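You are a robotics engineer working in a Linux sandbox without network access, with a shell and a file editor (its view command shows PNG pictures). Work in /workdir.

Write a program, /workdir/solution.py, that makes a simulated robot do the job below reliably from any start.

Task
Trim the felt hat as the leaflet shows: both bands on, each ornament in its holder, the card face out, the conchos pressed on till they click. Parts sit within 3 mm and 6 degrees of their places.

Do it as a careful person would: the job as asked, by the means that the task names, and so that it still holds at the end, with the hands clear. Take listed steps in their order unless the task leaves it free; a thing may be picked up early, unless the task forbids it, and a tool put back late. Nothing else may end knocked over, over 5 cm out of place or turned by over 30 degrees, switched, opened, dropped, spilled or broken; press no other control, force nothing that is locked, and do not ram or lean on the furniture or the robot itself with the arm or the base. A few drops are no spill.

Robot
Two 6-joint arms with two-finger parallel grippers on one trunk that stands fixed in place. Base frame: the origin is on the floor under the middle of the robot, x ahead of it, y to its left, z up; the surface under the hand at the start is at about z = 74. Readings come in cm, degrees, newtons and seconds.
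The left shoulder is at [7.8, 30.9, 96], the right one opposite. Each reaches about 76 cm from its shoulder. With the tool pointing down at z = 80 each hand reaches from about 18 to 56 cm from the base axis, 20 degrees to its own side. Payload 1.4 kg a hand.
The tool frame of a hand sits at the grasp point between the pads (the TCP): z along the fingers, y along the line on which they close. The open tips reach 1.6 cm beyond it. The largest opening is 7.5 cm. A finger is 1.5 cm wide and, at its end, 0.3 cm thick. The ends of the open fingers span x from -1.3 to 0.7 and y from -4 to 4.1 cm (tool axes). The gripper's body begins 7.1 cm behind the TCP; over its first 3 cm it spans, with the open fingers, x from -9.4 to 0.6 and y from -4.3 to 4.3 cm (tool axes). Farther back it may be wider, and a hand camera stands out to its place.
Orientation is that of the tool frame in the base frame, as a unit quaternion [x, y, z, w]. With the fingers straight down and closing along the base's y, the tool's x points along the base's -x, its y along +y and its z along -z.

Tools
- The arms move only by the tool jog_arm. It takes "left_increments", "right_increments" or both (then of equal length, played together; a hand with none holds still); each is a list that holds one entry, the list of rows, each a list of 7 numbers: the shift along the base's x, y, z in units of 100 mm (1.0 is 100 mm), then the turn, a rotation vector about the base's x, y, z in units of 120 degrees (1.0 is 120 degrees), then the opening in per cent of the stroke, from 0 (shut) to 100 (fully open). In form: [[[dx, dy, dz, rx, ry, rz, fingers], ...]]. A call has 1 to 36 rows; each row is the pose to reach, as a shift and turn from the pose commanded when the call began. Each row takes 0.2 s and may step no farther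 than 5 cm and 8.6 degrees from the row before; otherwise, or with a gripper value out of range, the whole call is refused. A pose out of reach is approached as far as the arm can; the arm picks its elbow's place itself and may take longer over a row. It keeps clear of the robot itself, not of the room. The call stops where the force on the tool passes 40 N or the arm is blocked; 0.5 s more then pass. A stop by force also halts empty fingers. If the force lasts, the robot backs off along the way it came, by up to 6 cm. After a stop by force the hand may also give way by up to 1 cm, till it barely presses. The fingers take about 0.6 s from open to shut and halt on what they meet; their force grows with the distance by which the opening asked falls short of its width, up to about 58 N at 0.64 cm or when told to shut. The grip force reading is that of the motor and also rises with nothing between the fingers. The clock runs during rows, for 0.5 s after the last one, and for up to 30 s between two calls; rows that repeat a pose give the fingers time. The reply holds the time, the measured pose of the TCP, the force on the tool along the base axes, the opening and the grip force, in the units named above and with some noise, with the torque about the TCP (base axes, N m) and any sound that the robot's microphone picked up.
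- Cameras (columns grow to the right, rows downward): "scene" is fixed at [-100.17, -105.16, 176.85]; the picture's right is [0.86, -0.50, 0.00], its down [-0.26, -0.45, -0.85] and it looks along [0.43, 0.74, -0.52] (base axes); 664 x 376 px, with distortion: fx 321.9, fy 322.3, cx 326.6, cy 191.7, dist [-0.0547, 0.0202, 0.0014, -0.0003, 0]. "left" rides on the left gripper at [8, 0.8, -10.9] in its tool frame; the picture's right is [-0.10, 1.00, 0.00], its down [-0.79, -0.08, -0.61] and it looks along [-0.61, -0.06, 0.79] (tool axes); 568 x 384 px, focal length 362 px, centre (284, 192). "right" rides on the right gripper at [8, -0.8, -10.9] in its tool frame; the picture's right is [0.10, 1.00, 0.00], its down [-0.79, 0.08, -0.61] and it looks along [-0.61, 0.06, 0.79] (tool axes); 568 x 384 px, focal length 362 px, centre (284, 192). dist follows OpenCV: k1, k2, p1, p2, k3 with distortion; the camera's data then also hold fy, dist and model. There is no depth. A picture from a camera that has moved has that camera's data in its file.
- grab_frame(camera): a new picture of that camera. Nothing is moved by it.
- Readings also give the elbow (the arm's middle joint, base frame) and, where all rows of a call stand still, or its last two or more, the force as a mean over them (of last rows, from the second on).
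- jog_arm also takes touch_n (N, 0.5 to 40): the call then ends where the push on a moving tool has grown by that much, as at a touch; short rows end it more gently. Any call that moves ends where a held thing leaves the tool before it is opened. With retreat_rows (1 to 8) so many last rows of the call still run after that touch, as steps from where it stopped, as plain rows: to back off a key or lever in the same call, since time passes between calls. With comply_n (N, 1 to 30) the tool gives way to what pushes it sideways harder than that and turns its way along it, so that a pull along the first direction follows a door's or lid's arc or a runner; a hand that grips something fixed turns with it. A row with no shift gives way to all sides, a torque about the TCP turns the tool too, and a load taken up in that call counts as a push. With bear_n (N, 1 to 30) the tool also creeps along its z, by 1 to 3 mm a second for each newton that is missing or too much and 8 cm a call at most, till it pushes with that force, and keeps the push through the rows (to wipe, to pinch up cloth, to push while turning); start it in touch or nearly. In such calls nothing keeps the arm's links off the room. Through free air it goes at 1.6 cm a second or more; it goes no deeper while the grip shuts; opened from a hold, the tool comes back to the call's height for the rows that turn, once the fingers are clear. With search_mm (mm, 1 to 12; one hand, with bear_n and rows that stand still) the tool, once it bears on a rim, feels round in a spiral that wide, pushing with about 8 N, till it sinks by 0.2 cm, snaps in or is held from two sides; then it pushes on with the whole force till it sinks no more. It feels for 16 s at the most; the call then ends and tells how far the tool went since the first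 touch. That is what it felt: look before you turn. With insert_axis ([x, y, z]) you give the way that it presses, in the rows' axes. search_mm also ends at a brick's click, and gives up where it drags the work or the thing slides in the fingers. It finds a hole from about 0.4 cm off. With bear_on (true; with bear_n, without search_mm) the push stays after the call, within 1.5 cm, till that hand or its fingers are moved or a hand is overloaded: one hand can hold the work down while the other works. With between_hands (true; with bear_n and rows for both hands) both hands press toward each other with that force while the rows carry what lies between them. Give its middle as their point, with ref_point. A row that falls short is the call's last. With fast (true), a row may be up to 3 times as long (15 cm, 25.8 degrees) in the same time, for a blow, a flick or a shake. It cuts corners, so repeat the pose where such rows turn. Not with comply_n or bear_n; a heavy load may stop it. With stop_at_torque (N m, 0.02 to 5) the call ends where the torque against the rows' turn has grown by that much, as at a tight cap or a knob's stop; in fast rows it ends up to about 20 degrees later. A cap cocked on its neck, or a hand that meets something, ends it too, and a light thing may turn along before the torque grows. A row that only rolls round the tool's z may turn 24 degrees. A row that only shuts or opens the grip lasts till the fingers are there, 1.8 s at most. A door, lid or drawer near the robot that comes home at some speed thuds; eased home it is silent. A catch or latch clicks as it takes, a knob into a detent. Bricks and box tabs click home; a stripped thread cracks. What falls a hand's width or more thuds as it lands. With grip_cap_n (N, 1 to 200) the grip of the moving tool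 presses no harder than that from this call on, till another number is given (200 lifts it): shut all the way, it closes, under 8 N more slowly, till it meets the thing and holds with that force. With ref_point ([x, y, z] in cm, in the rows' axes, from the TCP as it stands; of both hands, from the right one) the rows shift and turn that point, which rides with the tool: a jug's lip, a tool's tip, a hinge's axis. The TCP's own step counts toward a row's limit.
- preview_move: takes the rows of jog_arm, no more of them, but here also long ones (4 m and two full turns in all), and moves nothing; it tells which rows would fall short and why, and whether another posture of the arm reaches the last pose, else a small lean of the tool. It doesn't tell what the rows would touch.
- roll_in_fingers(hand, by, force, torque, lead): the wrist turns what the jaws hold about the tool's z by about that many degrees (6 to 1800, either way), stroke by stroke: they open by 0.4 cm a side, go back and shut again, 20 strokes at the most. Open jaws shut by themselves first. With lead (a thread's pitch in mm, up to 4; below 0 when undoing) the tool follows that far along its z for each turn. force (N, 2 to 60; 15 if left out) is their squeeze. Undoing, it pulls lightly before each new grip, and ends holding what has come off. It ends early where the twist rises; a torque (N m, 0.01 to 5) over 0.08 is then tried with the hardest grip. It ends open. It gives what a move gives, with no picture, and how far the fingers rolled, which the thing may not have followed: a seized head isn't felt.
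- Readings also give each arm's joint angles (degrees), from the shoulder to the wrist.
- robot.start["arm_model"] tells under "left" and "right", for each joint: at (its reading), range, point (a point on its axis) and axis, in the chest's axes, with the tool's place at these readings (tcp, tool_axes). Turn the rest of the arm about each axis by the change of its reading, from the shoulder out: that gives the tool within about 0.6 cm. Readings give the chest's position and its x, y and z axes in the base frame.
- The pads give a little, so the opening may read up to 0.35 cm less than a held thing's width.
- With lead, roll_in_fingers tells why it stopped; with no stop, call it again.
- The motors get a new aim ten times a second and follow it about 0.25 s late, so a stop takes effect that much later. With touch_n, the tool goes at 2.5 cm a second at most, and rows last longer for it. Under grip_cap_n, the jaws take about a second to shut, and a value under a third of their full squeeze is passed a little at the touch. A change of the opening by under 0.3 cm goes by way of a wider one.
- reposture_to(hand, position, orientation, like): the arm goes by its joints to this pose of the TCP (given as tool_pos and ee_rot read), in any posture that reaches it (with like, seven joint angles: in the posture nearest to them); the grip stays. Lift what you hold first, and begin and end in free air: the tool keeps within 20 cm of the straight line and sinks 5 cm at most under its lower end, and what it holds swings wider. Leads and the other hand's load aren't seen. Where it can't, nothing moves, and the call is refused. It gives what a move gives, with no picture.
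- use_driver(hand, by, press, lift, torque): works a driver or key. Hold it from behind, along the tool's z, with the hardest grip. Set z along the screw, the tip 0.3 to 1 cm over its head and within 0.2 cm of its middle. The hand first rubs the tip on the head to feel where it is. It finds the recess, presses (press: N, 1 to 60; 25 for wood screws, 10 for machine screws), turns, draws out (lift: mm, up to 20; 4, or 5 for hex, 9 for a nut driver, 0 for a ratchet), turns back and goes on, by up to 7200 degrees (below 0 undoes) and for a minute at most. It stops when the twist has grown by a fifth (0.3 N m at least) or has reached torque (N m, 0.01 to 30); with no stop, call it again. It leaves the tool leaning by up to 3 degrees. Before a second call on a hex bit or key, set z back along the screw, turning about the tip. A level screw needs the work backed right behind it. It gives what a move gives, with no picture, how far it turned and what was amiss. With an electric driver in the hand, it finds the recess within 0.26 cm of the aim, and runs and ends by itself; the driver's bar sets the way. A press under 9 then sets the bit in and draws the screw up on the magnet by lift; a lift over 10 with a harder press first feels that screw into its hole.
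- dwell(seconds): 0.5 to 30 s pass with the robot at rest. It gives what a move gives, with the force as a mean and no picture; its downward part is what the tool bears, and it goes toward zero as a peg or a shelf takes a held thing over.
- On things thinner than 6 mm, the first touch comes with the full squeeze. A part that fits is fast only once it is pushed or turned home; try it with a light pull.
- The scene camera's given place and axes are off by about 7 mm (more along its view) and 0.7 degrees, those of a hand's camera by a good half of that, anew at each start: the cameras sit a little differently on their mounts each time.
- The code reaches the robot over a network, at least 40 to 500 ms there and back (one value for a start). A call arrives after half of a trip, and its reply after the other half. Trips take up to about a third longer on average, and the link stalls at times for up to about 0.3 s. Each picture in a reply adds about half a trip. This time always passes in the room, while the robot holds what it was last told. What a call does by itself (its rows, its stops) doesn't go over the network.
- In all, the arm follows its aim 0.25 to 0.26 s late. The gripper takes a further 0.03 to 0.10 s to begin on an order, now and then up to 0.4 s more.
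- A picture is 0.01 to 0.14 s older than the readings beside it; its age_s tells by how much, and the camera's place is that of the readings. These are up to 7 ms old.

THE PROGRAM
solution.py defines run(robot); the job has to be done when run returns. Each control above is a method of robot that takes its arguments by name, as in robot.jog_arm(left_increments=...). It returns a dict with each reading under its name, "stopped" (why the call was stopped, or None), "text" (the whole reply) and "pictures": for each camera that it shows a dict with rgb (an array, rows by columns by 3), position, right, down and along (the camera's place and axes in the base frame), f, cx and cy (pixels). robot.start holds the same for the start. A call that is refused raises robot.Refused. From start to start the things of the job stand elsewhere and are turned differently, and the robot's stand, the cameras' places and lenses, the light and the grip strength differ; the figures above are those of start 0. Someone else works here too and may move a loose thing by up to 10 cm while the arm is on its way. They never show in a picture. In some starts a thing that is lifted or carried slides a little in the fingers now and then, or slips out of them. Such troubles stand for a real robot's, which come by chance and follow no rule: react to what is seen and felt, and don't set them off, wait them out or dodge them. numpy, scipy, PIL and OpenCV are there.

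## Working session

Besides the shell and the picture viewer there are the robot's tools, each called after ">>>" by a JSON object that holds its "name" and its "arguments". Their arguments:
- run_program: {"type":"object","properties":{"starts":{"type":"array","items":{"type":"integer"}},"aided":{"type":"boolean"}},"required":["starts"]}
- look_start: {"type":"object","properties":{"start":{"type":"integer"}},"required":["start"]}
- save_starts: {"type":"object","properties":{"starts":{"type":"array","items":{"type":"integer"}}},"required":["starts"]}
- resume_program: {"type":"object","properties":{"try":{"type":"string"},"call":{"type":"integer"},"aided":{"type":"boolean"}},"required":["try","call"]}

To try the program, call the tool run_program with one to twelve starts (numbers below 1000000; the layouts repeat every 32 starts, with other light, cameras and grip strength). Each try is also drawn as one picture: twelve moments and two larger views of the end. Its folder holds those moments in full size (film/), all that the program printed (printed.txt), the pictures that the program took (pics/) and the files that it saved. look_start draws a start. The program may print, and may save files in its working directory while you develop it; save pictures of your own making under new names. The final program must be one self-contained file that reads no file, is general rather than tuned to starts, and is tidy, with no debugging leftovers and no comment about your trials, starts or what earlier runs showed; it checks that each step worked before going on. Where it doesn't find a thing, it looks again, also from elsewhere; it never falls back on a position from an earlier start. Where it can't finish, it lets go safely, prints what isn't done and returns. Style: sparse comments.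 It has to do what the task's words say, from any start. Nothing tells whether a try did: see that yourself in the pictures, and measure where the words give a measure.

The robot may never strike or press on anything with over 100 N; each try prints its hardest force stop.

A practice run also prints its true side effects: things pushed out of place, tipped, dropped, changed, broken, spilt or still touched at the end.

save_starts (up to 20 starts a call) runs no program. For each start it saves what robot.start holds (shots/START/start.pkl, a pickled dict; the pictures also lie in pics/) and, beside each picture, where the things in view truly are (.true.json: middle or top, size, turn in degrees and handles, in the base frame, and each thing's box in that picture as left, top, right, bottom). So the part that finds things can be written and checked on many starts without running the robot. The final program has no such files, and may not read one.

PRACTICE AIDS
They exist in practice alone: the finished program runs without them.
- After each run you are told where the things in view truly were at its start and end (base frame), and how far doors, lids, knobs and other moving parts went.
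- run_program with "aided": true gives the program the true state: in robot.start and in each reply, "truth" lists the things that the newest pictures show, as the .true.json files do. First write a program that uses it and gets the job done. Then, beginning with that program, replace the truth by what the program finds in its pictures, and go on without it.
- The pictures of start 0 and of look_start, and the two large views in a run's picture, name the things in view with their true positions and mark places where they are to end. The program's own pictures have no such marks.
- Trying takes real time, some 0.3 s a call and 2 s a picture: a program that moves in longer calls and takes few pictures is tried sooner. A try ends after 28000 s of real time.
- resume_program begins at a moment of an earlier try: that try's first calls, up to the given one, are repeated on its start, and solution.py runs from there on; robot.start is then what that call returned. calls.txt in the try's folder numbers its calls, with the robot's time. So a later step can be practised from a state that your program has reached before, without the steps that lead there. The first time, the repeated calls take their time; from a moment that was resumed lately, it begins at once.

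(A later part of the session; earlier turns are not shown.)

```bash
cd /workdir; cat dev/src/30_vision.py dev/src/35_scene.py
```

```text
# ---------------------------------------------------------------- vision

class Picture:
    def __init__(self, hand, data, q, opening):
        self.hand, self.q, self.opening = hand, q, opening
        self.focal, self.centre = data['f'], np.array([data['cx'], data['cy']]) - 0.5
        self.rgb = cv2.GaussianBlur(np.asarray(data['rgb'], np.float32), (0, 0), 0.6)
        self.backdrop = cv2.medianBlur(np.ascontiguousarray(data['rgb'], np.uint8), 21)
        self.size = np.array(self.rgb.shape[1::-1])
        self.slopes, self.free = {}, None

    def project(self, Q):
        return Q[..., :2] / np.maximum(Q[..., 2:], 1) * self.focal + self.centre

    def look_up(self, image, u):
        u = np.clip(np.rint(u).astype(int), 0, self.size - 1)
        return image[u[..., 1], u[..., 0]]

    def response(self, edges, u, normal, blur):
        """How well the blurred picture's slopes at the pixels u agree with these edges."""
        if blur not in self.slopes:
            smooth = cv2.GaussianBlur(np.log(self.rgb + 10), (0, 0), blur)
            self.slopes[blur] = np.stack([cv2.Sobel(smooth, -1, 1, 0), cv2.Sobel(smooth, -1, 0, 1)], 2) * blur / 3.2
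        side = np.where(np.isnan(edges[:, 6:7]), -6, 6)
        ground = self.look_up(self.backdrop, (u[:1] if u.ndim > normal.ndim else u) + side * normal)
        slopes = self.look_up(self.slopes[blur], u)
        across = slopes[..., 0, :] * normal[..., :1] + slopes[..., 1, :] * normal[..., 1:]
        along = slopes[..., 0, :] * normal[..., 1:] - slopes[..., 1, :] * normal[..., :1]
        any_contrast = np.isnan(edges[:, 6:12]).all(1)
        expected = np.where(any_contrast[:, None], unit(across), contrast(edges, ground, ground))
        value = (across * expected).sum(-1) - 0.5 * np.abs((along * expected).sum(-1))
        return np.where(any_contrast, 0.3 * np.tanh(value / 0.15), np.clip(value, -0.2, 0.4))

    def find_edges(self, edges, u, normal, reach, floor=0):
        """Offset along each normal to the nearest strong edge of the expected colours, and its strength."""
        steps = np.arange(-reach - 2, reach + 3.0)
        at = (u + steps[:, None, None] * normal).astype(np.float32)
        profile = cv2.remap(self.rgb, at[..., 0], at[..., 1], cv2.INTER_LINEAR, borderMode=cv2.BORDER_REPLICATE)
        profile = np.maximum(profile, floor * profile.max(0))
        level = cv2.blur(profile, (1, 7))[2:-2] + 10
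        rise, expected = profile[2:] - profile[:-2], contrast(edges, profile[:-4], profile[4:])
        before, here, after = ((rise[k:len(rise) - 2 + k] / level * expected).sum(2) for k in range(3))
        strength = here * (here >= before) * (here >= after) * likeness(edges, profile[:-4], profile[4:])
        best = (strength * np.exp(-0.5 * (steps[2:-2, None] / (0.7 * reach)) ** 2)).argmax(0)
        a, b, c, strength = (x[best, np.arange(len(u))] for x in (before, here, after, strength))
        return steps[2:-2][best] + np.clip(0.5 * (a - c) / np.minimum(a - 2 * b + c, -1e-6), -0.5, 0.5), strength


def hue(rgb):
    logs = np.log(rgb + 10.0)
    return logs - logs.mean(-1, keepdims=True)


def contrast(edges, left, right):
    """The direction in which the log colour changes over each edge; the picture's colours stand in for the ground."""
    left, right = (np.where(np.isnan(own), seen, own) for own, seen in ((edges[:, 6:9], left), (edges[:, 9:12], right)))
    change = np.log((right + 10.0) / (left + 10.0))
    return unit(change - 0.5 * np.isnan(edges[:, 6:12]).any(1, keepdims=True) * change.mean(-1, keepdims=True))


def likeness(edges, left, right):
    """For outlines against the ground: whether the inner side is nearer to the thing's hue than the outer one."""
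    flipped = np.isnan(edges[:, 6:7])
    own = hue(np.where(flipped, edges[:, 9:12], edges[:, 6:9]))
    inner, outer = (np.linalg.norm(hue(np.where(flipped, b, a)) - own, axis=-1) for a, b in ((left, right), (right, left)))
    return np.where(np.isnan(edges[:, 6]) != np.isnan(edges[:, 9]), np.exp(-(inner / (0.45 + 0.6 * outer)) ** 4), 1)


def sight(edges, eye, picture):
    """For a camera at the pose eye in a model's frame: its edge points' pixels, normals and Jacobians."""
    P, T = edges[:, :3], edges[:, 3:6]
    P = P + edges[:, 18:19] * unit(np.cross(P - eye[:3, 3], T))
    Q = carry(inv(eye), P)
    depth = np.maximum(Q[:, 2:], 1)
    G = np.stack([eye[:3, k] - Q[:, k:k + 1] / depth * eye[:3, 2] for k in (0, 1)], 1) * (picture.focal / depth)[:, None]
    tangent = unit((G * T[:, None]).sum(2))
    J = np.concatenate([G, np.radians(np.cross(P[:, None], G))], 2)
    return picture.project(Q), np.c_[-tangent[:, 1], tangent[:, 0]], J


def faces(edges, ray):
    return np.all([((normal * ray).sum(-1) > 0.12) | ~normal.any(1) for normal in (edges[:, 12:15], edges[:, 15:18])], 0)


MOUNT = {'left': shift(8.0, 0.79, -10.87) @ turn('z', 95.58) @ turn('x', -37.74),
         'right': shift(8.02, -0.78, -10.96) @ turn('z', 84.44) @ turn('x', -37.77)}
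PLAY = np.array([0.15, 0.18, 0.15, 0.25, 0.35, 0.25])
FINGER_TIP = np.array([(0.8, 0.16, 1.2), (0.8, -0.1, 1.2), (-0.4, -0.15, 1), (-3.5, 0, -2.5), (0.8, 0.62, -1.5)])
FINGER_ROOT = np.array([(0.8, 0.62, -1.5), (0.8, 0, -1.5), (-3.5, 0, -2.5), (-8, 0.3, -7), (0.8, 2.6, -6.3)])
LYING = (1.0, 1.0, 0.02, 0.05, 0.05, 5)


class Scene:
    """What is known of the arms and the things. A pose is kept in the frame of the hand or thing that bears it."""

    def __init__(self):
        self.value, self.slot, self.cov = {}, {}, np.zeros((0, 0))
        self.bearer, self.joints = {}, {}
        for hand in HANDS:
            self.assume((hand, 'offset'), np.zeros(6), (1.1, 1.4, 1.4, 1.8, 1.8, 2))
            self.assume((hand, 'play'), np.zeros(6), PLAY)
            self.assume((hand, 'mount'), MOUNT[hand], (0.22, 0.25, 0.45, 0.25, 0.25, 0.25))

    def copy(self):
        other = Scene.__new__(Scene)
        other.__dict__ = {key: value.copy() for key, value in self.__dict__.items()}
        return other

    def assume(self, key, value, spread, pivot=(0, 0, 0)):
        if key not in self.slot:
            self.slot[key] = slice(len(self.cov), len(self.cov) + 6)
            self.cov = np.pad(self.cov, (0, 6))
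        self.value[key] = value
        self.cov[self.slot[key]] = self.cov[:, self.slot[key]] = 0
        self.doubt(key, spread, pivot)

    def doubt(self, key, spread, pivot=(0, 0, 0)):
        root = np.eye(6)
        root[:3, 3:] = np.radians(np.cross(pivot, np.eye(3))).T
        self.cov[self.slot[key], self.slot[key]] += (root * np.square(spread)) @ root.T

    def put(self, name, pose, spread=LYING, bearer=None, pivot=(0, 0, 0)):
        self.assume(name, pose, spread, pivot)
        self.bearer[name] = bearer

    def hand_over(self, name, bearer, spread):
        """Give a thing to another bearer without losing what is known of its place."""
        keys = self.chain(name) + self.chain(bearer)
        pose = inv(self[bearer]) @ self[name]
        A = self.sensitivity(keys, lambda: inv(self[name]) @ self[bearer])
        slot = self.slot[name]
        self.cov[slot] = A @ self.cov
        self.cov[:, slot] = self.cov @ A.T
        self.value[name], self.bearer[name] = pose, bearer
        self.doubt(name, spread)

    def forget(self, name):
        self.bearer.pop(name, None)

    def __contains__(self, name):
        return name in self.bearer

    def __getitem__(self, name):
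        if name in HANDS:
            return forward(name, self.joints[name] + self.error(name))
        return self[self.bearer[name]] @ self.value[name] if name else np.eye(4)

    def chain(self, name):
        if name in HANDS:
            return [(name, 'offset'), (name, 'play')]
        return [name] + self.chain(self.bearer[name]) if name in self else []

    def error(self, hand):
        return self.value[hand, 'offset'] + self.value[hand, 'play']

    def camera(self, hand):
        return self[hand] @ self.value[hand, 'mount']

    def advance(self, hand, q):
        """The part of the joints' error that depends on posture fades as the arm moves."""
        keep = np.exp(-np.abs(q - self.joints.get(hand, q)).max() / 25 - 0.03)
        play = self.slot[hand, 'play']
        self.joints[hand] = q
        self.value[hand, 'play'] = keep * self.value[hand, 'play']
        self.cov[play] *= keep
        self.cov[:, play] *= keep
        self.doubt((hand, 'play'), PLAY * np.sqrt(1 - keep ** 2))

    def step(self, key, d):
        value = self.value[key]
        self.value[key] = value @ screw(d) if value.ndim == 2 else value + d

    def distance(self, P, skip=(), within=4):
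        """Signed distance to the room and the things that no hand holds; true only up to within."""
        d = np.minimum(P[..., 2] - TABLE, robot_solid(P))
        for name, bearer in self.bearer.items():
            if bearer not in HANDS and name not in skip:
                kind, Q = KINDS[name], carry(inv(self[name]), P)
                near = ((Q - kind.middle) ** 2).sum(-1) < (kind.extent + within) ** 2
                if near.any():
                    d[near] = np.minimum(d[near], kind.solid(Q[near]))
        return d

    def clear_line(self, eye, target, skip=(), margin=0.1):
        return self.distance(target + unit(eye - target) * np.geomspace(0.6, 14, 24)[:, None], skip).min() > margin

    def eye(self, name, hand):
        return self.value[hand, 'mount'] if name == 'fingers' else inv(self[name]) @ self.camera(hand)

    def sensitivity(self, keys, view):
        """How the state moves a thing, in its own frame, relative to the pose that view() gives in that frame."""
        before, A = view(), np.zeros((6, len(self.cov)))
        for key in set(keys):
            value = self.value[key]
            for k in range(6):
                self.step(key, np.eye(6)[k] * 1e-4)
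                T = before @ inv(view())
                A[:, self.slot[key].start + k] = 1e4 * np.r_[T[:3, 3], np.degrees([T[2, 1], T[0, 2], T[1, 0]])]
                self.value[key] = value
        return A

    def seen_motion(self, name, hand):
        return self.sensitivity(self.chain(name) + self.chain(hand) + [(hand, 'mount')], lambda: self.eye(name, hand))

    def free_pixels(self, picture):
        if picture.free is None:
            mask = np.ones(picture.size[::-1], np.uint8)
            mask[300:] = mask[:2] = mask[:, :2] = mask[:, -2:] = 0
            for side, part in itertools.product((1, -1), (FINGER_TIP, FINGER_ROOT)):
                Q = carry(inv(self.value[picture.hand, 'mount']), (part + (0, picture.opening / 2, 0)) * (1, side, 1))
                cv2.fillConvexPoly(mask, cv2.convexHull(picture.project(Q).astype(np.int32)), 0)
            picture.free = cv2.erode(mask, np.ones((7, 7), np.uint8)) > 0
        return picture.free

    def in_view(self, name, picture, eye):
        if name == 'fingers':
            return finger_edges(picture.opening)
        edges = KINDS[name].edges
        ray = unit(eye[:3, 3] - edges[:, :3])
        seen = picture.look_up(self.free_pixels(picture), picture.project(carry(inv(eye), edges[:, :3])))
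        seen &= faces(edges, ray) & (np.abs((ray * edges[:, 3:6]).sum(1)) < 0.985)
        edges, ray = edges[seen], ray[seen]
        P = edges[:, :3] + edges[:, 18:19] * unit(np.cross(edges[:, 3:6], ray))
        P = P[:, None] + ray[:, None] * np.geomspace(0.35, 16, 22)[:, None]
        others = self.distance(carry(self.camera(picture.hand) @ inv(eye), P), [name], 0)
        return edges[np.minimum(others, KINDS[name].solid(P)).min(1, initial=1) > -0.08]

    def track(self, name, picture):
        """Fit a thing to a picture. Returns how many of its edge points were found, and how many should show."""
        hand = picture.hand
        self.advance(hand, picture.q)
        start = self.eye(name, hand)
        edges = self.in_view(name, picture, start)
        if len(edges) < 8:
            return 0, 0
        A = self.seen_motion(name, hand)
        S = A @ self.cov @ A.T + 1e-8 * np.eye(6)
        u, normal, J = sight(edges, start, picture)
        blur = np.sqrt(np.einsum('mij,jk,mik->m', J, S, J).mean())
        move, reach = np.zeros(6), (3, 2, 2)
        if blur > 2:
            draws = np.random.default_rng(0).standard_normal((1200, 6))
            root, best, some = np.linalg.cholesky(S), np.zeros(6), slice(0, None, len(edges) // 90 + 1)
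            for scale, smooth in ((1.2, 3), (0.4, 2), (0.15, 1.2)):
                z = np.r_[[best], best + draws * scale]
                score = picture.response(edges[some], u[some] + np.einsum('mij,kj->kmi', J[some], z @ root.T), normal[some], smooth).sum(1)
                best = z[(score - 0.1 * (z * z).sum(1)).argmax()]
            move, reach = root @ best, (6, 4, 3, 2, 2)
            edges = self.in_view(name, picture, inv(screw(move)) @ start)
            if len(edges) < 8:
                return 0, 0
        prior, trust = np.linalg.inv(S), edges[:, 19] / (1 + edges[:, 19].sum() / 60)
        for pixels in reach:
            u, normal, J = sight(edges, inv(screw(move)) @ start, picture)
            miss, strength = picture.find_edges(edges, u, normal, pixels, 0.65 * (name == 'hat'))
            J = (J * normal[..., None]).sum(1)
            d = np.zeros(6)
            for _ in range(3):
                weight = trust * (strength > 0.08) / (1 + ((miss - J @ d) / max(pixels / 4, 0.7)) ** 2)
                information = J.T @ (J * weight[:, None])
                d = np.linalg.solve(information + prior, J.T @ (weight * miss) - prior @ move)
            move = gap(screw(move) @ screw(d), np.eye(4))
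        found = int(((strength > 0.08) & (np.abs(miss - J @ d) < 0.9)).sum())
        if found >= max(6, 0.45 * len(edges)) and move @ prior @ move < 30:
            self.surprise = [move @ prior @ move, blur]
            self.absorb(name, hand, inv(screw(move)) @ start, information)
            return found, len(edges)
        return 0, len(edges)

    def absorb(self, name, hand, eye, information):
        for _ in range(2):
            A = self.seen_motion(name, hand)
            gain = self.cov @ A.T
            S = A @ gain + 1e-8 * np.eye(6)
            d = gain @ np.linalg.solve(S, gap(self.eye(name, hand) @ inv(eye), np.eye(4)))
            for key, slot in self.slot.items():
                self.step(key, d[slot])
        self.cov = self.cov - gain @ np.linalg.solve(np.eye(6) + information @ S, information) @ gain.T
        self.cov = (self.cov + self.cov.T) / 2

    def watch(self, picture, first=()):
        """Fit every thing that a picture shows, the best-defined ones first."""
        self.advance(picture.hand, picture.q)
        names = [name for name, bearer in self.bearer.items() if bearer not in HANDS or name in first]
        worth = {name: self.in_view(name, picture, self.eye(name, picture.hand))[:, 19].sum() for name in names}
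        counts = {name: self.track(name, picture) for name in sorted(names, key=lambda name: -worth[name]) if worth[name]}
        for name in [name for name, (found, expected) in counts.items() if expected and not found]:
            counts[name] = self.track(name, picture)
        return {name: counts.get(name, (0, 0)) for name in self.bearer}

    def guesses(self, name, picture, centre, radius, yaws):
        """The poses on a grid that fit a picture best."""
        self.advance(picture.hand, picture.q)
        camera, free = self.camera(picture.hand), self.free_pixels(picture)
        edges = KINDS[name].edges
        edges = edges[np.random.default_rng(0).permutation(len(edges))[:90]]
        steps = np.arange(-radius, radius + 0.1, 0.9)
        places = np.array([(x, y, 0) for x in steps for y in steps]) + centre
        scores = []
        for yaw in yaws:
            R = turn('z', yaw)
            P = carry(R, edges[:, :3]) + places[:, None]
            T, ray = carry(R, edges[:, 3:6]), unit(camera[:3, 3] - P)
            Q = carry(inv(camera), P + edges[:, 18:19] * unit(np.cross(T, ray)))
            u = picture.project(Q)
            tangent = unit(picture.project(Q + 0.01 * T @ camera[:3, :3]) - u)
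            seen = picture.look_up(free, u) & faces(edges, ray @ R[:3, :3])
            scores.append((picture.response(edges, u, tangent[..., ::-1] * (-1, 1), 3) * seen).sum(1))
        scores, best = np.array(scores), []
        for _ in range(4):
            k, m = np.unravel_index(scores.argmax(), scores.shape)
            best.append((scores[k, m], flat(*places[m], yaws[k])))
            scores[np.ix_(np.abs(wrap(np.array(yaws) - yaws[k])) < 20, np.linalg.norm(places - places[m], axis=1) < 3)] = -9
        return best

    def locate(self, name, pictures, centre, radius, yaws, spread=LYING):
        """Search the pictures for a thing that lies at the height of centre."""
        self.forget(name)
        guesses = [(score, pose, k) for k, picture in enumerate(pictures)
                   for score, pose in self.guesses(name, picture, centre, radius, yaws)]
        best, most = None, KINDS[name].enough
        for _, pose, k in sorted(guesses, key=lambda guess: -guess[0])[:8]:
            trial = self.copy()
            trial.put(name, pose, spread)
            counts = np.array([trial.track(name, picture) for picture in pictures[k:] + pictures[:k]])
            merit = 1.5 * counts[:, 0].sum() - 0.5 * counts[:, 1].sum()
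            if merit > most:
                best, most = trial, merit
        if best:
            self.__dict__ = best.__dict__
        return best is not None
```

```bash
cd /workdir; cat dev/src/40_motion.py dev/src/50_job.py
```

```text
# ---------------------------------------------------------------- motion

STROKE = 7.5
JITTER = np.array([0.13, 0.18, 0.18, 0.14, 0.12, 0.15])
FINGER = np.array([(0.5, 0.15, 1.22, 0.2), (-0.4, 0.15, 1.2, 0.2), (0.5, 0.2, 0.4, 0.25), (-1.1, 0.2, 0.4, 0.25),
                   (0.5, 0.3, -0.8, 0.3), (-0.7, 0.3, -0.8, 0.3), (-1.9, 0.3, -0.8, 0.3),
                   (0.3, 0.55, -2.5, 0.5), (-1.6, 0.5, -2.5, 0.5), (-3.4, 0.45, -2.5, 0.45),
                   (0, 1.1, -4.4, 0.8), (-2.8, 1, -4.4, 0.8), (-5.6, 0.9, -4.3, 0.7),
                   (-0.3, 1.5, -6, 1.1), (-4.4, 1.5, -6, 1.1), (-8.5, 1.5, -6, 1.1)])
PALM = np.array([(x, y, -8.6, 1.5) for x in (-8, -4.4, -0.9) for y in (-2.9, 0, 2.9)]
                + [(-4.4, 0, -12, 3.2), (-4.4, 0, -16.6, 3.5), (3.5, 0, -12.5, 2), (8.6, 0, -11.8, 2.7)])


class Failed(Exception):
    pass


def friction(q):
    return np.array([0.35, 0.82 + 0.85 * np.sin(np.radians(q[1])), 0.76, 0.66, 0.58, 0.6])


class Arm:
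    def __init__(self, robot, scene, hand):
        self.robot, self.scene, self.hand = robot, scene, hand
        self.read(robot.start)
        self.sent, self.asked = self.reading, self.opening
        self.bias, self.trim = np.zeros(6), 0.8
        self.picture = self.develop(robot.start)

    def read(self, reply):
        self.reply = reply
        self.reading = frame(Rotation.from_quat(reply[self.hand + '_ee_rot']).as_matrix(), reply[self.hand + '_tool_pos'])
        self.opening = reply[self.hand + '_grip_width']
        self.q = inverse(self.hand, self.reading)
        self.scene.advance(self.hand, self.q)

    def develop(self, reply):
        return Picture(self.hand, reply['pictures'][self.hand], self.q, self.opening)

    def look(self):
        """Take a picture and fit the things in it. Returns (found, expected) edge points by name."""
        self.picture = self.develop(self.robot.grab_frame(camera=self.hand))
        return self.scene.watch(self.picture, [self.load])

    @property
    def tool(self):
        self.scene.joints[self.hand] = self.q
        return self.scene[self.hand]

    @property
    def load(self):
        return next((name for name, holder in self.scene.bearer.items() if holder == self.hand), None)

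    def joints_for(self, T):
        q = inverse(self.hand, T)
        return None if q is None else q - self.scene.error(self.hand)

    def rows(self, poses):
        fingers = float(np.clip(100 * self.asked / STROKE, 0, 100))
        return {self.hand + '_increments': [[[*np.round(gap(T, self.sent) / (10, 10, 10, 120, 120, 120), 7).tolist(), fingers] for T in poses]]}

    def allows(self, T):
        """Whether the robot agrees that the tool gets there; only a folded arm can meet the robot's body."""
        q = self.joints_for(T)
        return q[2] < 125 or 'short by' not in self.robot.preview_move(**self.rows([forward(self.hand, q + (0, -2, 3, 0, 0, 0))]))['text']

    def play(self, poses, opening=None, **options):
        """Command these poses, one a row. Returns why the robot stopped early, or None."""
        self.asked = self.asked if opening is None else opening
        steps = []
        for last, T in zip([self.sent, *poses], poses):
            d = gap(T, last)
            n = int(max(np.linalg.norm(d[:3]) / 4.5, np.linalg.norm(d[3:]) / 8)) + 1
            steps += [moved(last, d * k / n) for k in range(1, n)] + [T]
        for k in range(0, len(steps), 36):
            self.read(self.robot.jog_arm(**self.rows(steps[k:k + 36]), **options))
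            self.sent = steps[k:k + 36][-1]
            if self.reply['stopped'] or 'short' in self.reply['text']:
                self.sent, self.trim = self.reading, 0.9
                return self.reply['stopped'] or 'a row fell short'
        return None

    def follow(self, path, opening=None, pace=1.0, free=True, **options):
        """Run along a joint path. Each joint's command leads by its friction and by a bias that is learnt in free air."""
        poses, last = [], self.q
        for q in path:
            speed = max(np.linalg.norm(gap(forward(self.hand, q), forward(self.hand, last))[:3]) / 2.2, np.abs(q - last).max() / 6)
            n = int(speed / pace) + 1
            lead = self.bias + friction(q) * np.clip((q - last) / 0.05, -1, 1)
            poses += [forward(self.hand, last + (q - last) * k / n + lead) for k in range(1, n + 1)]
            last = q
        stop = self.play(poses + poses[-1:] * min(2, len(poses) - 1), opening, **options)
        if free and not stop:
            self.bias = np.clip(self.bias + self.trim * np.clip(last - self.q, -1.2 * self.trim, 1.2 * self.trim), -2, 2)
            self.trim = max(0.25, 0.7 * self.trim)
        return stop

    def straight(self, start, goal):
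        d = gap(goal, start)
        n = int(max(np.linalg.norm(d[:3]), np.linalg.norm(d[3:]) / 4)) + 1
        path = [self.joints_for(moved(start, d * k / n)) for k in range(1, n + 1)]
        return path if min(map(slack, path)) > 0.5 else None

    def slide(self, goal, opening=None, pace=0.6, **options):
        path = self.straight(self.tool, goal)
        if path is None:
            raise Failed('a place is out of reach')
        return self.follow(path, opening, pace, **options)

    def set_fingers(self, opening, **options):
        return self.play([self.sent] * 2, opening, **options)

    def nudge(self, goal, point=(0, 0, 0), free=True):
        """One small step that brings a point of the tool to its goal, by as few joints as will do: each adds jitter."""
        at, q = shift(*point), self.q + self.scene.error(self.hand)
        now, weight = forward(self.hand, q) @ at, np.array([1, 1, 0.6, 0.06, 0.06, 0.06])
        J = np.array([gap(forward(self.hand, q + 0.01 * e) @ at, now) * weight / 0.01 for e in np.eye(6)]).T
        want, options = gap(goal @ at, now) * weight, []
        for used in itertools.product((0, 1), repeat=6):
            part = J * used
            change = np.linalg.solve(part.T @ part + 3e-4 * np.eye(6), part.T @ want)
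            options.append((np.sum((J @ change - want) ** 2) + 0.7 * np.sum((part * JITTER) ** 2), change))
        return self.follow([self.q + min(options, key=lambda option: option[0])[1]], free=free)

    def settle(self, goal, point=(0, 0, 0), tolerance=0.1, tries=4):
        for _ in range(tries):
            left = gap(goal @ shift(*point), self.tool @ shift(*point))
            if np.linalg.norm(left * (1, 1, 0.5, 0.04, 0.04, 0.04)) < tolerance:
                break
            self.nudge(goal, point)

    def clearance(self, joints, opening, cargo=None, skip=(), tips=0):
        """The least distance between the arm, with what it carries, and the room, for each posture."""
        finger = FINGER + (0, opening / 2, 0, 0) - np.outer(FINGER[:, 2] > 0, (0, 0, 0, tips))
        balls = np.vstack([finger, finger * (1, -1, 1, 1), PALM] + ([] if cargo is None else [cargo]))
        points = []
        for q in joints:
            _, elbow, wrist, _, tool = links(self.hand, q + self.scene.error(self.hand))
            points.append(np.r_[carry(tool, balls[:, :3]), np.linspace(wrist[:3, 3], elbow[:3, 3], 6)])
        return (self.scene.distance(np.array(points), skip) - np.r_[balls[:, 3], [4] * 6]).min(1)

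    def cargo(self):
        if self.load:
            balls = KINDS[self.load].balls
            return np.c_[carry(self.scene.value[self.load], balls[:, :3]), balls[:, 3]]

    def route(self, goal, opening):
        """A short path through free air, by up to two raised stops."""
        start, end = self.q, self.joints_for(goal)
        if slack(end) < 0.5:
            raise Failed('a place is out of reach')
        cargo, rng = self.cargo(), np.random.default_rng(0)
        room = self.clearance([start, end], opening, cargo)
        ends = np.array([self.tool[:3, 3], goal[:3, 3]])
        best, cheapest = None, np.inf
        for attempt in range(400):
            stops = [self.joints_for(shift(*(BASE[self.hand] - T[:3, 3]) * (1, 1, 0) * rng.uniform(0, 0.4) * (rng.random() < 0.6)
                                           + rng.normal(0, 1, 3) * attempt / 60 + (0, 0, rng.uniform(0, 14))) @ T)
                     for T in (self.tool, goal) if attempt and rng.random() < 0.8]
            if min(map(slack, stops), default=9) < 3:
                continue
            corners = np.array([start, *stops, end])
            lengths = np.abs(np.diff(corners, axis=0) * (1, 1, 1, 0.6, 0.6, 0.3)).max(1)
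            if lengths.sum() < cheapest:
                path = np.vstack([np.linspace(a, b, int(n / 1.5) + 3)[1:] for a, b, n in zip(corners, corners[1:], lengths)])
                places = np.array([forward(self.hand, q + self.scene.error(self.hand))[:3, 3] for q in path])
                wanted = np.minimum(2.2, (room + 0.25 * np.linalg.norm(places[:, None] - ends, axis=2)).min(1) - 0.3)
                if (self.clearance(path, opening, cargo) > wanted).all():
                    best, cheapest = corners[1:], lengths.sum()
            if best is not None and (attempt == 0 or attempt > 60):
                return best
        raise Failed('there is no free way')

    def travel(self, goal, opening=None):
        """Go to a pose through free air. Fingers that are to open wider do so on arrival."""
        wider = opening is not None and opening > self.asked + 0.2
        corners = self.route(goal, self.opening)
        self.trim = max(self.trim, 0.5)
        stop = self.follow([q for q in corners for _ in range(2)][:-1], None if wider else opening, 0.7 if self.load else 1.0)
        if stop and np.abs(self.q - corners[-1]).max() > 3:
            raise Failed(f'the {self.hand} arm stopped on its way: {stop}')
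        if wider:
            self.set_fingers(opening)

    def gaze(self, target, distance, yaw, tilt):
        """The tool pose whose camera sees the target above the fingers, along yaw and tilted from the vertical."""
        T = aim((0, 0, 0), yaw, tilt - 26)
        return shift(*(target - distance * aim((0, 0, 0), yaw, tilt)[:3, 2] - (T @ MOUNT[self.hand])[:3, 3])) @ T

    def view(self, target, yaws, tilt=35, distance=22, skip=()):
        """Look at a point from a free place, along one of the yaws (the first is best). Returns None if there is none."""
        options = []
        for (k, yaw), lean, more in itertools.product(enumerate(yaws), (0, -10, 10, -20, 20), (0, 4, 9, 16)):
            T = self.gaze(target, distance + more, yaw, tilt + lean)
            if slack(self.joints_for(T)) > 5:
                options.append((k + abs(lean) / 12 + more / 5, T))
        opening = self.opening if self.load else STROKE
        for _, T in sorted(options, key=lambda option: option[0]):
            if (self.clearance([self.joints_for(T)], opening, self.cargo())[0] > 2
                    and self.scene.clear_line((T @ MOUNT[self.hand])[:3, 3], target, skip) and self.allows(T)):
                try:
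                    self.travel(T, None if self.load else STROKE)
                except Failed:
                    continue
                return self.look()


# ---------------------------------------------------------------- the job

REST = {'left': aim((24, 44, 101)), 'right': aim((24, -44, 101))}
PECKS = ((0, 0), (0, 0), (0.15, 0), (-0.15, 0), (0, 0.12), (0, -0.12), (0.3, 0), (-0.3, 0), (0, 0), (0.15, 0), (-0.15, 0))


class Job:
    def __init__(self, robot):
        self.robot, self.scene = robot, Scene()
        self.arms = {hand: Arm(robot, self.scene, hand) for hand in HANDS}

    def use(self, hand):
        """An arm to work with; the other one goes out of its way."""
        for other, arm in self.arms.items():
            if other != hand and np.linalg.norm(gap(arm.tool, REST[other])[:3]) > 6:
                arm.travel(REST[other])
        return self.arms[hand]

    def best(self, arm, options, opening, skip=(), tips=0):
        """The cheapest of the options (cost, tool poses, result) whose poses are within reach and free."""
        ranked = []
        for cost, poses, result in options:
            joints = [arm.joints_for(T) for T in poses]
            spare = min(map(slack, joints))
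            if spare > 2:
                room = arm.clearance(joints, opening, None, skip, tips).min()
                if room > -0.15:
                    ranked.append((cost + max(0, 12 - spare) / 6 + 6 * max(0, 0.6 - room), poses, result))
        for _, poses, result in sorted(ranked, key=lambda option: option[0]):
            if all(map(arm.allows, poses)):
                return result
        raise Failed(f'the {arm.hand} hand finds no room')

    def take(self, arm, name, grasp, above, opening, width):
        """Come down on a thing, by sight, and shut the fingers on it."""
        scene = self.scene

        def place(height):
            return scene[name] @ shift(z=height) @ grasp

        arm.travel(place(above + 2), opening)
        seen = arm.look()
        if not (seen[name][0] or seen.get(scene.bearer[name], (0,))[0]):
            raise Failed(f'the {name} is not where it was')
        arm.slide(place(above))
        arm.settle(place(above), tolerance=0.2, tries=2)
        arm.look()
        arm.slide(place(0.25))
        arm.settle(place(0), tries=2)
        arm.look()
        arm.settle(place(0), tries=3)
        arm.set_fingers(0, grip_cap_n=40)
        arm.set_fingers(0)
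        if abs(arm.opening - width) > 0.1 + 0.15 * width:
            raise Failed(f'the fingers missed the {name}')
        return gap(inv(arm.tool) @ place(0), np.eye(4))

    def ornament_grasps(self, name):
        kind = KINDS[name]
        if name == 'flower':
            return [(abs(pitch) / 40, aim((0, 0, 10.5), yaw, pitch)) for yaw in range(0, 181, 30) for pitch in range(-20, 41, 10)]
        height = kind.length - (1.5 if name in FEATHERS else 0.8)
        return [(abs(pitch) / 40, aim((0, 0, height), yaw, pitch)) for yaw in (0, 180) for pitch in range(-30, 41, 10)]

    def seat(self, name):
        bearer, pose = SEATS[name]
        return self.scene[bearer] @ pose

    def fit_ornament(self, name):
        scene, kind = self.scene, KINDS[name]
        arm = self.use('left' if RACKS[name][0] == 'feather board' else 'right')
        ahead = heading(scene[name]) + 90
        arm.view(carry(scene[name], (0, 0, 0.65 * kind.length)), (ahead, ahead - 25, ahead + 25), 58, 23, [name])
        seat, width, options = self.seat(name), 2 * kind.depth, []
        for cost, grasp in self.ornament_grasps(name):
            poses = [T @ shift(z=height) @ grasp for T in (scene[name], seat) for height in (0, 2.5, 4.2)]
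            hidden = not scene.clear_line((poses[4] @ MOUNT[arm.hand])[:3, 3], carry(seat, (0, 0, 2.6)), [name, 'leather band'])
            options.append((cost + 3 * hidden, poses, grasp))
        grasp = self.best(arm, options, width + 0.7, [name])
        above = kind.length - grasp[2, 3] + 1.8
        off = self.take(arm, name, grasp, above, width + 2.2, width)
        spread = (0.1, 0.1, 0.1, 2, 2, 2) if name == 'flower' else (0.12, 0.04, 0.1, 1, 2, 1)
        scene.put(name, screw(off * (1, 0, 1, 0, 1, 0)) @ inv(grasp), spread, arm.hand, grasp[:3, 3])
        arm.slide(shift(*4.2 * scene[name][:3, 2]) @ arm.tool, pace=0.4)
        arm.look()
        self.thread(arm, name)
        arm.set_fingers(width + 0.8)
        scene.put(name, SEATS[name][1], (0.08, 0.08, 0.1, 3, 3, 4), 'leather band')
        arm.slide(shift(z=above + 1.2) @ arm.tool, pace=0.4)

    def thread(self, arm, name):
        """Lead the held ornament along the line of sight into its holder. If it lands on the rim, lift it and try again."""
        scene, mouth = self.scene, 1.35 if name == 'card' else 2.57

        def height():
            return (inv(self.seat(name)) @ scene[name])[2, 3] - mouth

        def goal(z, peck=(0, 0)):
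            seat, held = self.seat(name) @ shift(z=mouth), scene.value[name]
            eye = (inv(held) @ MOUNT[arm.hand])[:3, 3]
            lean = eye * (1, name != 'card', 0) / eye[2]
            aside = peck[0] * unit(lean) + peck[1] * np.cross(unit(lean), UP) + lean * min(z, 1) * (z > -0.3)
            # The card first comes down in front of the pocket's high back.
            return seat @ shift(*aside + (0, -0.33 * (name == 'card' and z > 0.4), z)) @ inv(held), held[:3, 3]

        def look():
            scene.doubt(name, (0.02, 0.01, 0.02, 0.1, 0.2, 0.1), inv(scene.value[name])[:3, 3])
            scene.doubt('hat', (0.02, 0.02, 0, 0, 0, 0.05))
            scene.doubt('leather band', (0.01, 0.01, 0, 0, 0, 0.1))
            seen = arm.look()
            trace('thread', name, seen, gap(inv(self.seat(name) @ shift(z=mouth)) @ scene[name], np.eye(4)))

        arm.travel(goal(2.6)[0])
        look()
        arm.settle(*goal(1.3), 0.15, 3)
        look()
        for peck in PECKS:
            arm.settle(*goal(0.5, peck), 0.12, 3)
            look()
            arm.settle(*goal(0.3, peck), 0.07, 3)
            arm.nudge(*goal(-0.2, peck), free=False)
            for push in (0.5, 0.6):
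                if -0.45 < height() < 0.5:
                    arm.nudge(*goal(min(height(), 0) - push, np.multiply(peck, 0.5)), free=False)
            trace('peck', name, peck, gap(inv(self.seat(name) @ shift(z=mouth)) @ scene[name], np.eye(4)))
            if height() < -0.4:
                break
            arm.nudge(*goal(max(height(), 0) + 0.5, peck), free=False)
        else:
            raise Failed(f'the {name} does not go into its holder')
        for _ in range(6):
            if height() > 0.4 - mouth:
                arm.nudge(*goal(max(height() - 0.7, 0.1 - mouth)), free=False)
        if height() > 0.8 - mouth:
            raise Failed(f'the {name} sticks in its holder')
```

```bash
cd /workdir; cat dev/harness.py dev/e10.py dev/load.py dev/ed.py; cat dev/v2.py dev/v4.py; cat sheet.py
```

```text
# ======== dev harness (not part of the final program)
import pickle, traceback, zlib, base64, time
np.set_printoptions(precision=2,suppress=True,linewidth=200)
TRUE={'hat':'western felt hat','leather band':'leather hat band','bead band':'turquoise bead hat band','feather board':'feather board','pick board':'hat pick board','leaflet':'hat trimming leaflet',
 'pheasant':'barred pheasant feather','teal':'teal feather','red':'red feather','flower':'dried button flower','star':'star hat pick','heart':'heart hat pick','daisy':'daisy hat pick','card':'small playing card'}
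class Spy:
    def __init__(s,robot):
        s.r=robot; s.start=dict(robot.start); s.Refused=robot.Refused; s.log=[]; s.truth={}; s.n=0; s.scene=None; s.note(robot.start); s.t=0
    def note(s,r):
        for t in r.get('truth',[]): s.truth[t['name'] if 'concho' not in t['name'] else ('concho',len([1 for u in r['truth'][:r['truth'].index(t)] if 'concho' in u['name']]))]=t
    def __getattr__(s,name):
        def call(**kw):
            r=getattr(s.r,name)(**kw); s.n+=1; s.note(r); s.t=r.get('time',s.t)
            s.log.append(dict(n=s.n,name=name,kw=kw,r={k:v for k,v in r.items() if k!='pictures'}))
            if r.get('stopped') or 'sound' in r.get('text','') or 'short' in r.get('text',''): say('CALL',[l[:150] for l in r['text'].splitlines() if not l.startswith(('left','right','chest','time','truth'))])
            return r
        return call
SPY=[None]; SHOTS=[]; MARKS={}
def say(*a): print('[%d %ds]'%(SPY[0].n,SPY[0].t),*a,flush=True)
_look=Arm.look
def look(self):
    out=_look(self); p=self.picture
    SHOTS.append(dict(n=SPY[0].n,hand=self.hand,q=p.q,opening=p.opening,scene=self.scene.copy().__dict__,counts=out,truth=SPY[0].log[-1]['r'].get('truth')))
    SHOTS[-1]['scene']['cov']=SHOTS[-1]['scene']['cov'].astype(np.float32)
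    return out
Arm.look=look
def cnt(r,*names): return ' '.join('%s %d/%d'%(k[:7],*v) for k,v in (r or {}).items() if v[1] and (not names or k in names))
def tru(n):
    t=SPY[0].truth.get(TRUE.get(n,n)); return t and (t['centre'],t['yaw'],t['tilt'],t['foot_top_z'])
def truepose(n):
    t=SPY[0].truth[TRUE[n]]; T=flat(*t['centre'][:2],{'leather band':t['centre'][2]-1.4,'bead band':t['centre'][2]}.get(n,74),t['yaw'])
    return T@shift(y=0.45) if n=='leather band' else T
def dev_main(robot,body):
    SPY[0]=Spy(robot)
    if not robot.start.get('pictures',{}).get('left') or not robot.start['pictures'].get('right'):
        SPY[0].start['pictures']={c:SPY[0].grab_frame(camera=c)['pictures'][c] for c in ('scene','left','right')}
    try: body(SPY[0])
    except Exception: print(traceback.format_exc()[-900:])
    finally: pickle.dump(dict(log=SPY[0].log,shots=SHOTS,marks=MARKS,truth0=robot.start.get('truth')),open('log.pkl','wb'))

def setup(robot):
    sc=Scene(); A={h:Arm(robot,sc,h) for h in HANDS}
    for h in HANDS: sc.track('fingers',A[h].picture)
    for n in ('feather board','pick board','hat','leather band','bead band'): sc.put(n,truepose(n),(.05,.05,.02,.03,.03,.4))
    for n in ('leather band','bead band'):
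        if np.hypot(*(sc[n]-sc['hat'])[:2,3])<3: sc.put(n,SEATS[n][1]@turn('z',heading(sc[n])-heading(sc['hat'])),(.1,.1,.03,.1,.1,1),'hat')
    for n,(b,x) in RACKS.items(): sc.put(n,shift(x,11.78,.8),(.06,.06,.02,2.5,2.5,4),b)
    for h,b in (('left','feather board'),('right','pick board')):
        c=carry(sc[b],(0,-4,0))
        for dx,dy,z,yaw in ((-1,0,99,0),(0,4,96,-55),(0,-4,96,55)):
            A[h].travel(aim((c[0]+dx,c[1]+dy,z),yaw),7.5); r=A[h].look(); sc.track('fingers',A[h].picture)
    if TRUE['leaflet'] in SPY[0].truth: sc.put('leaflet',truepose('leaflet'),(.1,.1,.02,.03,.03,.6))
    return sc,A
def where(n,ref='leather band'):
    t=SPY[0].truth[TRUE[n]]; return carry(inv(truepose(ref)),t['centre']),t['yaw']-SPY[0].truth[TRUE[ref]]['yaw'],t['tilt'],t['foot_top_z'][0]

def trace(tag,*a):
    name=a[0] if a and isinstance(a[0],str) else None
    say(tag,*[cnt(x,name,'leather band','hat') if isinstance(x,dict) else x for x in a],*(where(name) if name in RACKS and TRUE[name] in SPY[0].truth else ()))
def setup_job(robot):
    job=Job(robot); job.scene,job.arms=setup(robot); return job

def body(robot):
    job=setup_job(robot); sc=job.scene; R=job.use('right')
    job.fit_ornament('card'); R.view(carry(sc['card'],(0,0,3)),(35,55,15),50,25,['card']); trace('check','card',gap(inv(SEATS['card'][1])@sc.value['card'],np.eye(4)))
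    L=job.use('left'); studs=[1,0,2]
    for k,(x,y) in enumerate(((35.9,44.2),(25.9,39.5))):
        n=CONCHOS[k]; L=job.use('left'); sc.put(n,shift(x,y,74),(.3,.3,.02,.1,.1,.01))
        for yaw in (40,-20): trace('see',n,L.view(sc[n][:3,3],(yaw,),30,17,[n]),sc[n][:3,3])
        G=aim((0,0,1.62),0); off=job.take(L,n,G,2.2,4.5,2.35); say('grip',L.opening,off,L.reply['left_wrist_force'])
        sc.put(n,screw(off*(1,0,1,0,1,0))@inv(G),(.1,.05,.1,1,2,.01),'left'); L.slide(shift(z=3)@L.tool); trace('lift',n,L.look(),sc.value[n][:3,3])
        spot=shift(25,16,74.86); L.travel(spot@shift(z=2.5)@turn('z',-30)@inv(sc.value[n])); L.look(); L.slide(spot@shift(z=.1)@turn('z',-30)@inv(sc.value[n])); L.set_fingers(4)
        sc.put(n,shift(*sc[n][:2,3],74.86),(.3,.3,.02,.1,.1,.01)); L.slide(shift(z=4)@L.tool); trace('put',n,L.look(),sc[n][:3,3])
        R=job.use('right'); trace('see',n,R.view(sc[n][:3,3],(65,45),35,18,[n]),sc[n][:3,3])
        G=aim((0,0,1.62),65); off=job.take(R,n,G,2.2,4.5,2.35); say('grip',R.opening,off,R.reply['right_wrist_force'])
        sc.put(n,screw(off*(1,0,1,0,1,0))@inv(G),(.1,.05,.1,1,2,.01),'right'); R.slide(shift(z=3)@R.tool); trace('lift',n,R.look(),sc.value[n][:3,3])
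        seat=lambda z,yaw: sc['hat']@flat(*STUDS[studs[k]],.5+z,yaw-65)@inv(sc.value[n])
        yaw=job.best(R,[(abs(y-90)/90,[seat(z,y) for z in (0,3)],y) for y in range(0,360,10)],3.2,[n],.5); say('yaw',yaw)
        tip=sc.value[n][:3,3]; R.travel(seat(3.5,yaw))
        tc=lambda: min([carry(inv(truepose('hat')),t['centre']).round(2).tolist()+[t['tilt']] for t in robot.log[-1]['r'].get('truth',[]) if 'concho' in t['name']]+[[9,9,9]],key=lambda p:np.hypot(*(p[:2]-STUDS[studs[k]])))
        for z in (2.5,1.5,1):
            R.settle(seat(z,yaw),tip,.08,3); trace('hover',n,R.look(),carry(inv(sc['hat']),sc[n][:3,3]),tc())
        for z in (.6,.3,0,-.3,-.6,-1,-1.5,-2,-2.6):
            R.nudge(seat(z,yaw),tip,False); say(z,carry(inv(sc['hat']),sc[n][:3,3]),R.reply['right_wrist_force'],tc(),[k for k in R.reply if 'sound' in k])
            if 'click' in R.reply['text']: say('CLICK'); break
        R.look(); R.nudge(R.tool,tip,False); R.set_fingers(3.4); sc.put(n,shift(*STUDS[studs[k]],.5),(.1,.1,.2,2,2,.01),'hat'); R.slide(shift(z=4)@R.tool); trace('done',n,R.look(),sc.value[n][:3,3],tc())
        R.view(sc[n][:3,3],(60,30),60,15,[n])
def run(robot): dev_main(robot,body)
import sys,pickle,glob,time,os
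for f in sorted(glob.glob('/workdir/dev/src/[0-9]*.py')): exec(compile(open(f).read(),f,'exec'))
np.set_printoptions(precision=2,suppress=True,linewidth=200)
TRUE={'hat':'western felt hat','leather band':'leather hat band','bead band':'turquoise bead hat band','feather board':'feather board','pick board':'hat pick board','leaflet':'hat trimming leaflet',
 'pheasant':'barred pheasant feather','teal':'teal feather','red':'red feather','flower':'dried button flower','star':'star hat pick','heart':'heart hat pick','daisy':'daisy hat pick','card':'small playing card'}
def readq(r,h): return inverse(h,frame(Rotation.from_quat(r[h+'_ee_rot']).as_matrix(),r[h+'_tool_pos']))
def oldlog(f,n=None):
    st,L=pickle.load(open(f,'rb')); S=[e for e in L if e['kind']=='shot'][:n]; tr={}
    for r in [st]+[e['g'] for e in S]:
        for t in r.get('truth',[]): tr[t['name'] if 'concho' not in t['name'] else ('concho',)+tuple(t['centre'])]=t
    return st,[Picture(e['h'],e['g']['pictures'][e['h']],readq(e['r'],e['h']),e['r'][e['h']+'_grip_width']) for e in S],tr
def truepose(n,tr):
    t=tr[TRUE[n]]; T=flat(*t['centre'][:2],{'leather band':74.8,'bead band':76}.get(n,74),t['yaw'])
    return T@shift(y=0.45) if n=='leather band' else T
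def overlay(sc,p,k=2,names=None):
    I=cv2.resize(np.clip(p.rgb,0,255).astype(np.uint8),None,fx=k,fy=k,interpolation=cv2.INTER_CUBIC)
    for n in names or sc.bearer:
        eye=sc.eye(n,p.hand); E=sc.in_view(n,p,eye)
        if not len(E): continue
        u,nn,_=sight(E,eye,p); o,s=p.find_edges(E,u,nn,2,.65*(n=='hat'))
        for a,ok in zip(u,(s>.1)&(abs(o)<.9)): cv2.circle(I,tuple(np.rint((a+.5)*k-.5).astype(int)),1,(0,255,0) if ok else (255,0,255),-1)
    return I
def tile(ims,cols,out='/workdir/tmp/a.png'):
    ims=list(ims); ims+=[0*ims[0]]*(-len(ims)%cols); cv2.imwrite(out,np.vstack([np.hstack(ims[i:i+cols]) for i in range(0,len(ims),cols)])[...,::-1])
import json
from PIL import Image
def shots(run):
    """the logged looks of a run: dicts with .pic (Picture), .sc (Scene without cov)"""
    L=pickle.load(open(f'/workdir/runs/{run}/log.pkl','rb'))
    grabs=[e['n'] for e in L['log'] if e['name']=='grab_frame']
    files=sorted(f for f in glob.glob(f'/workdir/runs/{run}/pics/*.png') if not os.path.basename(f).startswith('000_'))
    files.sort(key=lambda f:int(os.path.basename(f).split('_')[0])); files=dict(zip(grabs,files[-len(grabs):]))
    out=[]
    for s in L['shots']:
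        f=files[s['n']]; j=json.load(open(f[:-4]+'.json')); rgb=np.array(Image.open(f).convert('RGB'))
        k=lambda *a: next(j[x] for x in a if x in j)
        s['data']=dict(rgb=rgb,f=k('f','fx'),cx=j['cx'],cy=j['cy']); s['file']=os.path.basename(f)[:-4]
        s['pic']=Picture(s['hand'],s['data'],s['q'],s['opening']); sc=Scene(); sc.__dict__.update(s['scene']); sc.bearer=s['scene'].get('bearer',s['scene'].get('holder'))
        if 'cov' not in s['scene']: sc.cov=np.zeros((6*len(sc.slot),)*2)
        s['sc']=sc; s['tr']={t['name']:t for t in s.get('truth') or []}; out.append(s)
    return out,L
def rectify(s,T,xr,zr,k=40,grid=True):
    """picture on the plane y=0 of frame T"""
    x,z=np.meshgrid(np.arange(xr[0],xr[1],1/k),np.arange(zr[1],zr[0],-1/k))
    u=s['pic'].project(carry(inv(s['sc'].camera(s['hand']))@T,np.stack([x,0*x,z],-1))).astype(np.float32)
    I=cv2.remap(s['data']['rgb'],u[...,0],u[...,1],cv2.INTER_CUBIC)
    if grid:
        for a in range(int(np.ceil(xr[0])),int(np.ceil(xr[1]))):
            for b in range(int(np.ceil(zr[0])),int(np.ceil(zr[1]))):
                cv2.circle(I,(int(round((a-xr[0])*k)),int(round((zr[1]-b)*k))),1,(0,255,0),-1)
        for b in range(int(np.ceil(zr[0])),int(np.ceil(zr[1]))): cv2.putText(I,str(b),(0,int((zr[1]-b)*k)+4),0,.4,(255,255,255),1)
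    return I
def edit(f,*pairs):
    f='/workdir/'+f; s=open(f).read()
    for a,b in pairs:
        assert a in s,a
        s=s.replace(a,b)
    open(f,'w').write(s)
def between(f,a,b,new):
    f='/workdir/'+f; s=open(f).read(); i=s.index(a); j=s.index(b,i) if b else len(s)
    open(f,'w').write(s[:i]+new+s[j:])
exec(open('/workdir/dev/load.py').read())
# usage: run name:n ... -> crops round the tip of the thing
S,L=shots(sys.argv[1]); S={s['n']:s for s in S}; out=[]; raw='raw' in sys.argv
for a in sys.argv[2:]:
    if ':' not in a: continue
    name,n=a.split(':'); s=S[int(n)]; sc=s['sc']; name={'leather':'leather band','bead':'bead band'}.get(name,name.replace('_',' '))
    u=s['pic'].project(carry(inv(sc.eye(name,s['hand'])),np.array([0,0,1.5]))); k=3
    I=cv2.resize(s['data']['rgb'],None,fx=k,fy=k,interpolation=cv2.INTER_CUBIC) if raw else overlay(sc,s['pic'],k)
    I=cv2.getRectSubPix(I,(420,450),tuple(map(float,np.clip(u,(70,75),(498,309))*k))); cv2.putText(I,a,(3,14),0,.55,(0,255,0),2); out.append(I)
tile(out,4)
exec(open('/workdir/dev/load.py').read())
out=[]
for run in ('012_start7','018_start7'):
  S,L=shots(run)
  for s in S:
    sc=s['sc']
    if 'leather band' not in sc.bearer or s['counts'].get('leather band',(0,0))[0]<15: continue
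    if run[:3]=='018' and s['n'] not in (35,49,110): continue
    eye=sc.eye('leather band',s['hand']); Q=carry(inv(eye),np.array([.6,-9.5,1.5])); u=s['pic'].project(Q)
    if 60<u[0]<510 and 30<u[1]<290 and Q[2]<27:
        k=Q[2]/4.2; I=cv2.getRectSubPix(cv2.resize(s['data']['rgb'],None,fx=k,fy=k,interpolation=cv2.INTER_CUBIC),(520,400),tuple(map(float,(u+.5)*k-.5)))
        I=(255*(I/255.)**.55).astype(np.uint8); cv2.putText(I,'%s %d %s'%(run[:3],s['n'],eye[:3,3].round(0)),(3,14),0,.55,(0,255,0),2); out.append(I)
print(len(out)); tile(out[:9],3)
import sys,cv2,numpy as np
out=sys.argv[1]; cols=int(sys.argv[2]); sc=float(sys.argv[3]); fs=sys.argv[4:]
ims=[]
for f in fs:
    i=cv2.imread(f)
    i=cv2.resize(i,None,fx=sc,fy=sc,interpolation=cv2.INTER_CUBIC if sc>1 else cv2.INTER_AREA)
    cv2.putText(i,f.split('/')[-1][:-4],(3,14),cv2.FONT_HERSHEY_SIMPLEX,0.5,(0,255,0),1)
    ims.append(i)
H=max(i.shape[0] for i in ims); W=max(i.shape[1] for i in ims)
ims=[cv2.copyMakeBorder(i,0,H-i.shape[0],0,W-i.shape[1],cv2.BORDER_CONSTANT) for i in ims]
while len(ims)%cols: ims.append(np.zeros_like(ims[0]))
cv2.imwrite(out,np.vstack([np.hstack(ims[k:k+cols]) for k in range(0,len(ims),cols)]))
```

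```bash
cd /workdir; export OMP_NUM_THREADS=1; timeout 300 python3 dev/v4.py; grep -n "card" runs/021_start7/printed.txt | head -70 | cut -c1-220
```

```text
2
1:[43 196s] thread card hat 21/29 leather 0/33 card 12/20 [ 1.63 -0.16  2.5   0.67 -0.2  -0.45] [ 2.34 -9.51  7.1 ] -1.0 2 78.6
2:[47 200s] thread card hat 23/30 leather 27/32 card 11/20 [ 0.89 -0.2   1.49 -0.19  1.    0.56] [ 1.74 -9.55  6.1 ] 0.0 1 77.6
3:[51 203s] thread card hat 26/30 leather 25/32 card 15/20 [ 0.64 -0.17  0.58  0.3  -0.01  0.11] [ 1.43 -9.47  5.2 ] -1.0 1 76.7
4:[57 209s] peck card (0, 0) [-0.06 -0.04  0.05  0.21  1.16  0.08] [ 0.93 -9.41  4.7 ] -1.0 1 76.2
5:[61 212s] thread card hat 23/29 leather 27/31 card 15/20 [ 0.7  -0.24  0.54  0.54 -0.22 -0.  ] [ 1.28 -9.6   5.2 ] -2.0 2 76.6
6:[67 217s] peck card (0, 0) [-0.08 -0.06  0.01  0.51  0.72 -0.21] [ 0.67 -9.43  4.7 ] -3.0 1 76.2
7:[72 221s] thread card hat 25/29 leather 24/30 card 16/20 [ 0.73 -0.33  0.46  0.75 -0.53  0.31] [ 1.39 -9.79  5.1 ] -2.0 2 76.6
8:[78 227s] peck card (0.15, 0) [ 0.06 -0.05  0.04  0.57  0.95 -0.13] [ 0.78 -9.52  4.7 ] -3.0 1 76.2
9:[83 230s] thread card hat 23/29 leather 27/31 card 15/20 [ 0.49 -0.38  0.39  0.39  0.34  0.36] [ 1.09 -9.81  5.  ] -2.0 2 76.5
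10:[89 236s] peck card (-0.15, 0) [-0.06 -0.13  0.01  0.69  0.94 -0.13] [ 0.78 -9.52  4.7 ] -3.0 1 76.2
11:[94 239s] thread card hat 24/32 leather 24/29 card 16/20 [ 0.64 -0.28  0.55  0.96  0.04 -0.42] [ 1.39 -9.69  5.2 ] -3.0 2 76.7
12:[100 245s] peck card (0, 0.12) [-0.15 -0.09  0.03  1.24  1.2  -0.47] [ 0.78 -9.52  4.7 ] -3.0 2 76.2
13:[104 248s] thread card hat 24/31 leather 21/28 card 19/20 [ 0.7  -0.34  0.43  1.32 -0.06 -0.3 ] [ 1.39 -9.79  5.1 ] -3.0 2 76.5
14:[110 253s] peck card (0, -0.12) [-0.07 -0.07 -0.03  0.55  0.42 -0.09] [ 0.77 -9.42  4.7 ] -3.0 2 76.1
15:[114 256s] thread card hat 24/30 leather 23/29 card 19/20 [ 0.93 -0.34  0.55  0.56 -0.81 -0.1 ] [ 1.59 -9.78  5.2 ] -3.0 3 76.6
16:[120 262s] peck card (0.3, 0) [ 0.23 -0.03 -0.05  0.42  0.39 -0.29] [ 1.07 -9.41  4.7 ] -3.0 2 76.1
17:[123 263s] thread card hat 25/30 leather 26/30 card 18/20 [ 0.47 -0.3   0.48  0.38  0.18  0.07] [ 1.19 -9.7   5.1 ] -3.0 2 76.6
18:[129 269s] peck card (-0.3, 0) [-0.15 -0.04 -0.04  0.34  1.22 -0.33] [ 0.77 -9.42  4.7 ] -3.0 1 76.1
19:[134 272s] thread card hat 24/30 leather 24/32 card 18/20 [ 0.58 -0.33  0.46  0.31 -0.07 -0.31] [ 1.29 -9.7   5.1 ] -3.0 2 76.6
20:[140 278s] peck card (0, 0) [-0.02 -0.07 -0.02  0.54  0.84 -0.05] [ 0.87 -9.42  4.7 ] -3.0 1 76.1
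21:[145 282s] thread card hat 23/29 leather 26/30 card 18/20 [ 0.82 -0.26  0.49  0.62 -0.5  -0.48] [ 1.49 -9.68  5.2 ] -4.0 3 76.6
22:[151 288s] peck card (0.15, 0) [ 0.16 -0.05 -0.06  0.61  0.63 -0.38] [ 0.97 -9.41  4.7 ] -3.0 2 76.1
23:[155 290s] thread card hat 25/31 leather 24/27 card 18/20 [ 0.56 -0.27  0.56  0.66  0.03 -0.48] [ 1.28 -9.6   5.3 ] -4.0 2 76.7
24:[161 296s] peck card (-0.15, 0) [ 0.07 -0.01 -0.04  0.58  0.81 -0.6 ] [ 0.87 -9.42  4.7 ] -4.0 1 76.1
30:    job.fit_ornament('card'); R.view(carry(sc['card'],(0,0,3)),(35,55,15),50,25,['card']); trace('check','card',gap(inv(SEATS['card'][1])@sc.value['card'],np.eye(4)))
37:<run_path>.Failed: the card does not go into its holder
```

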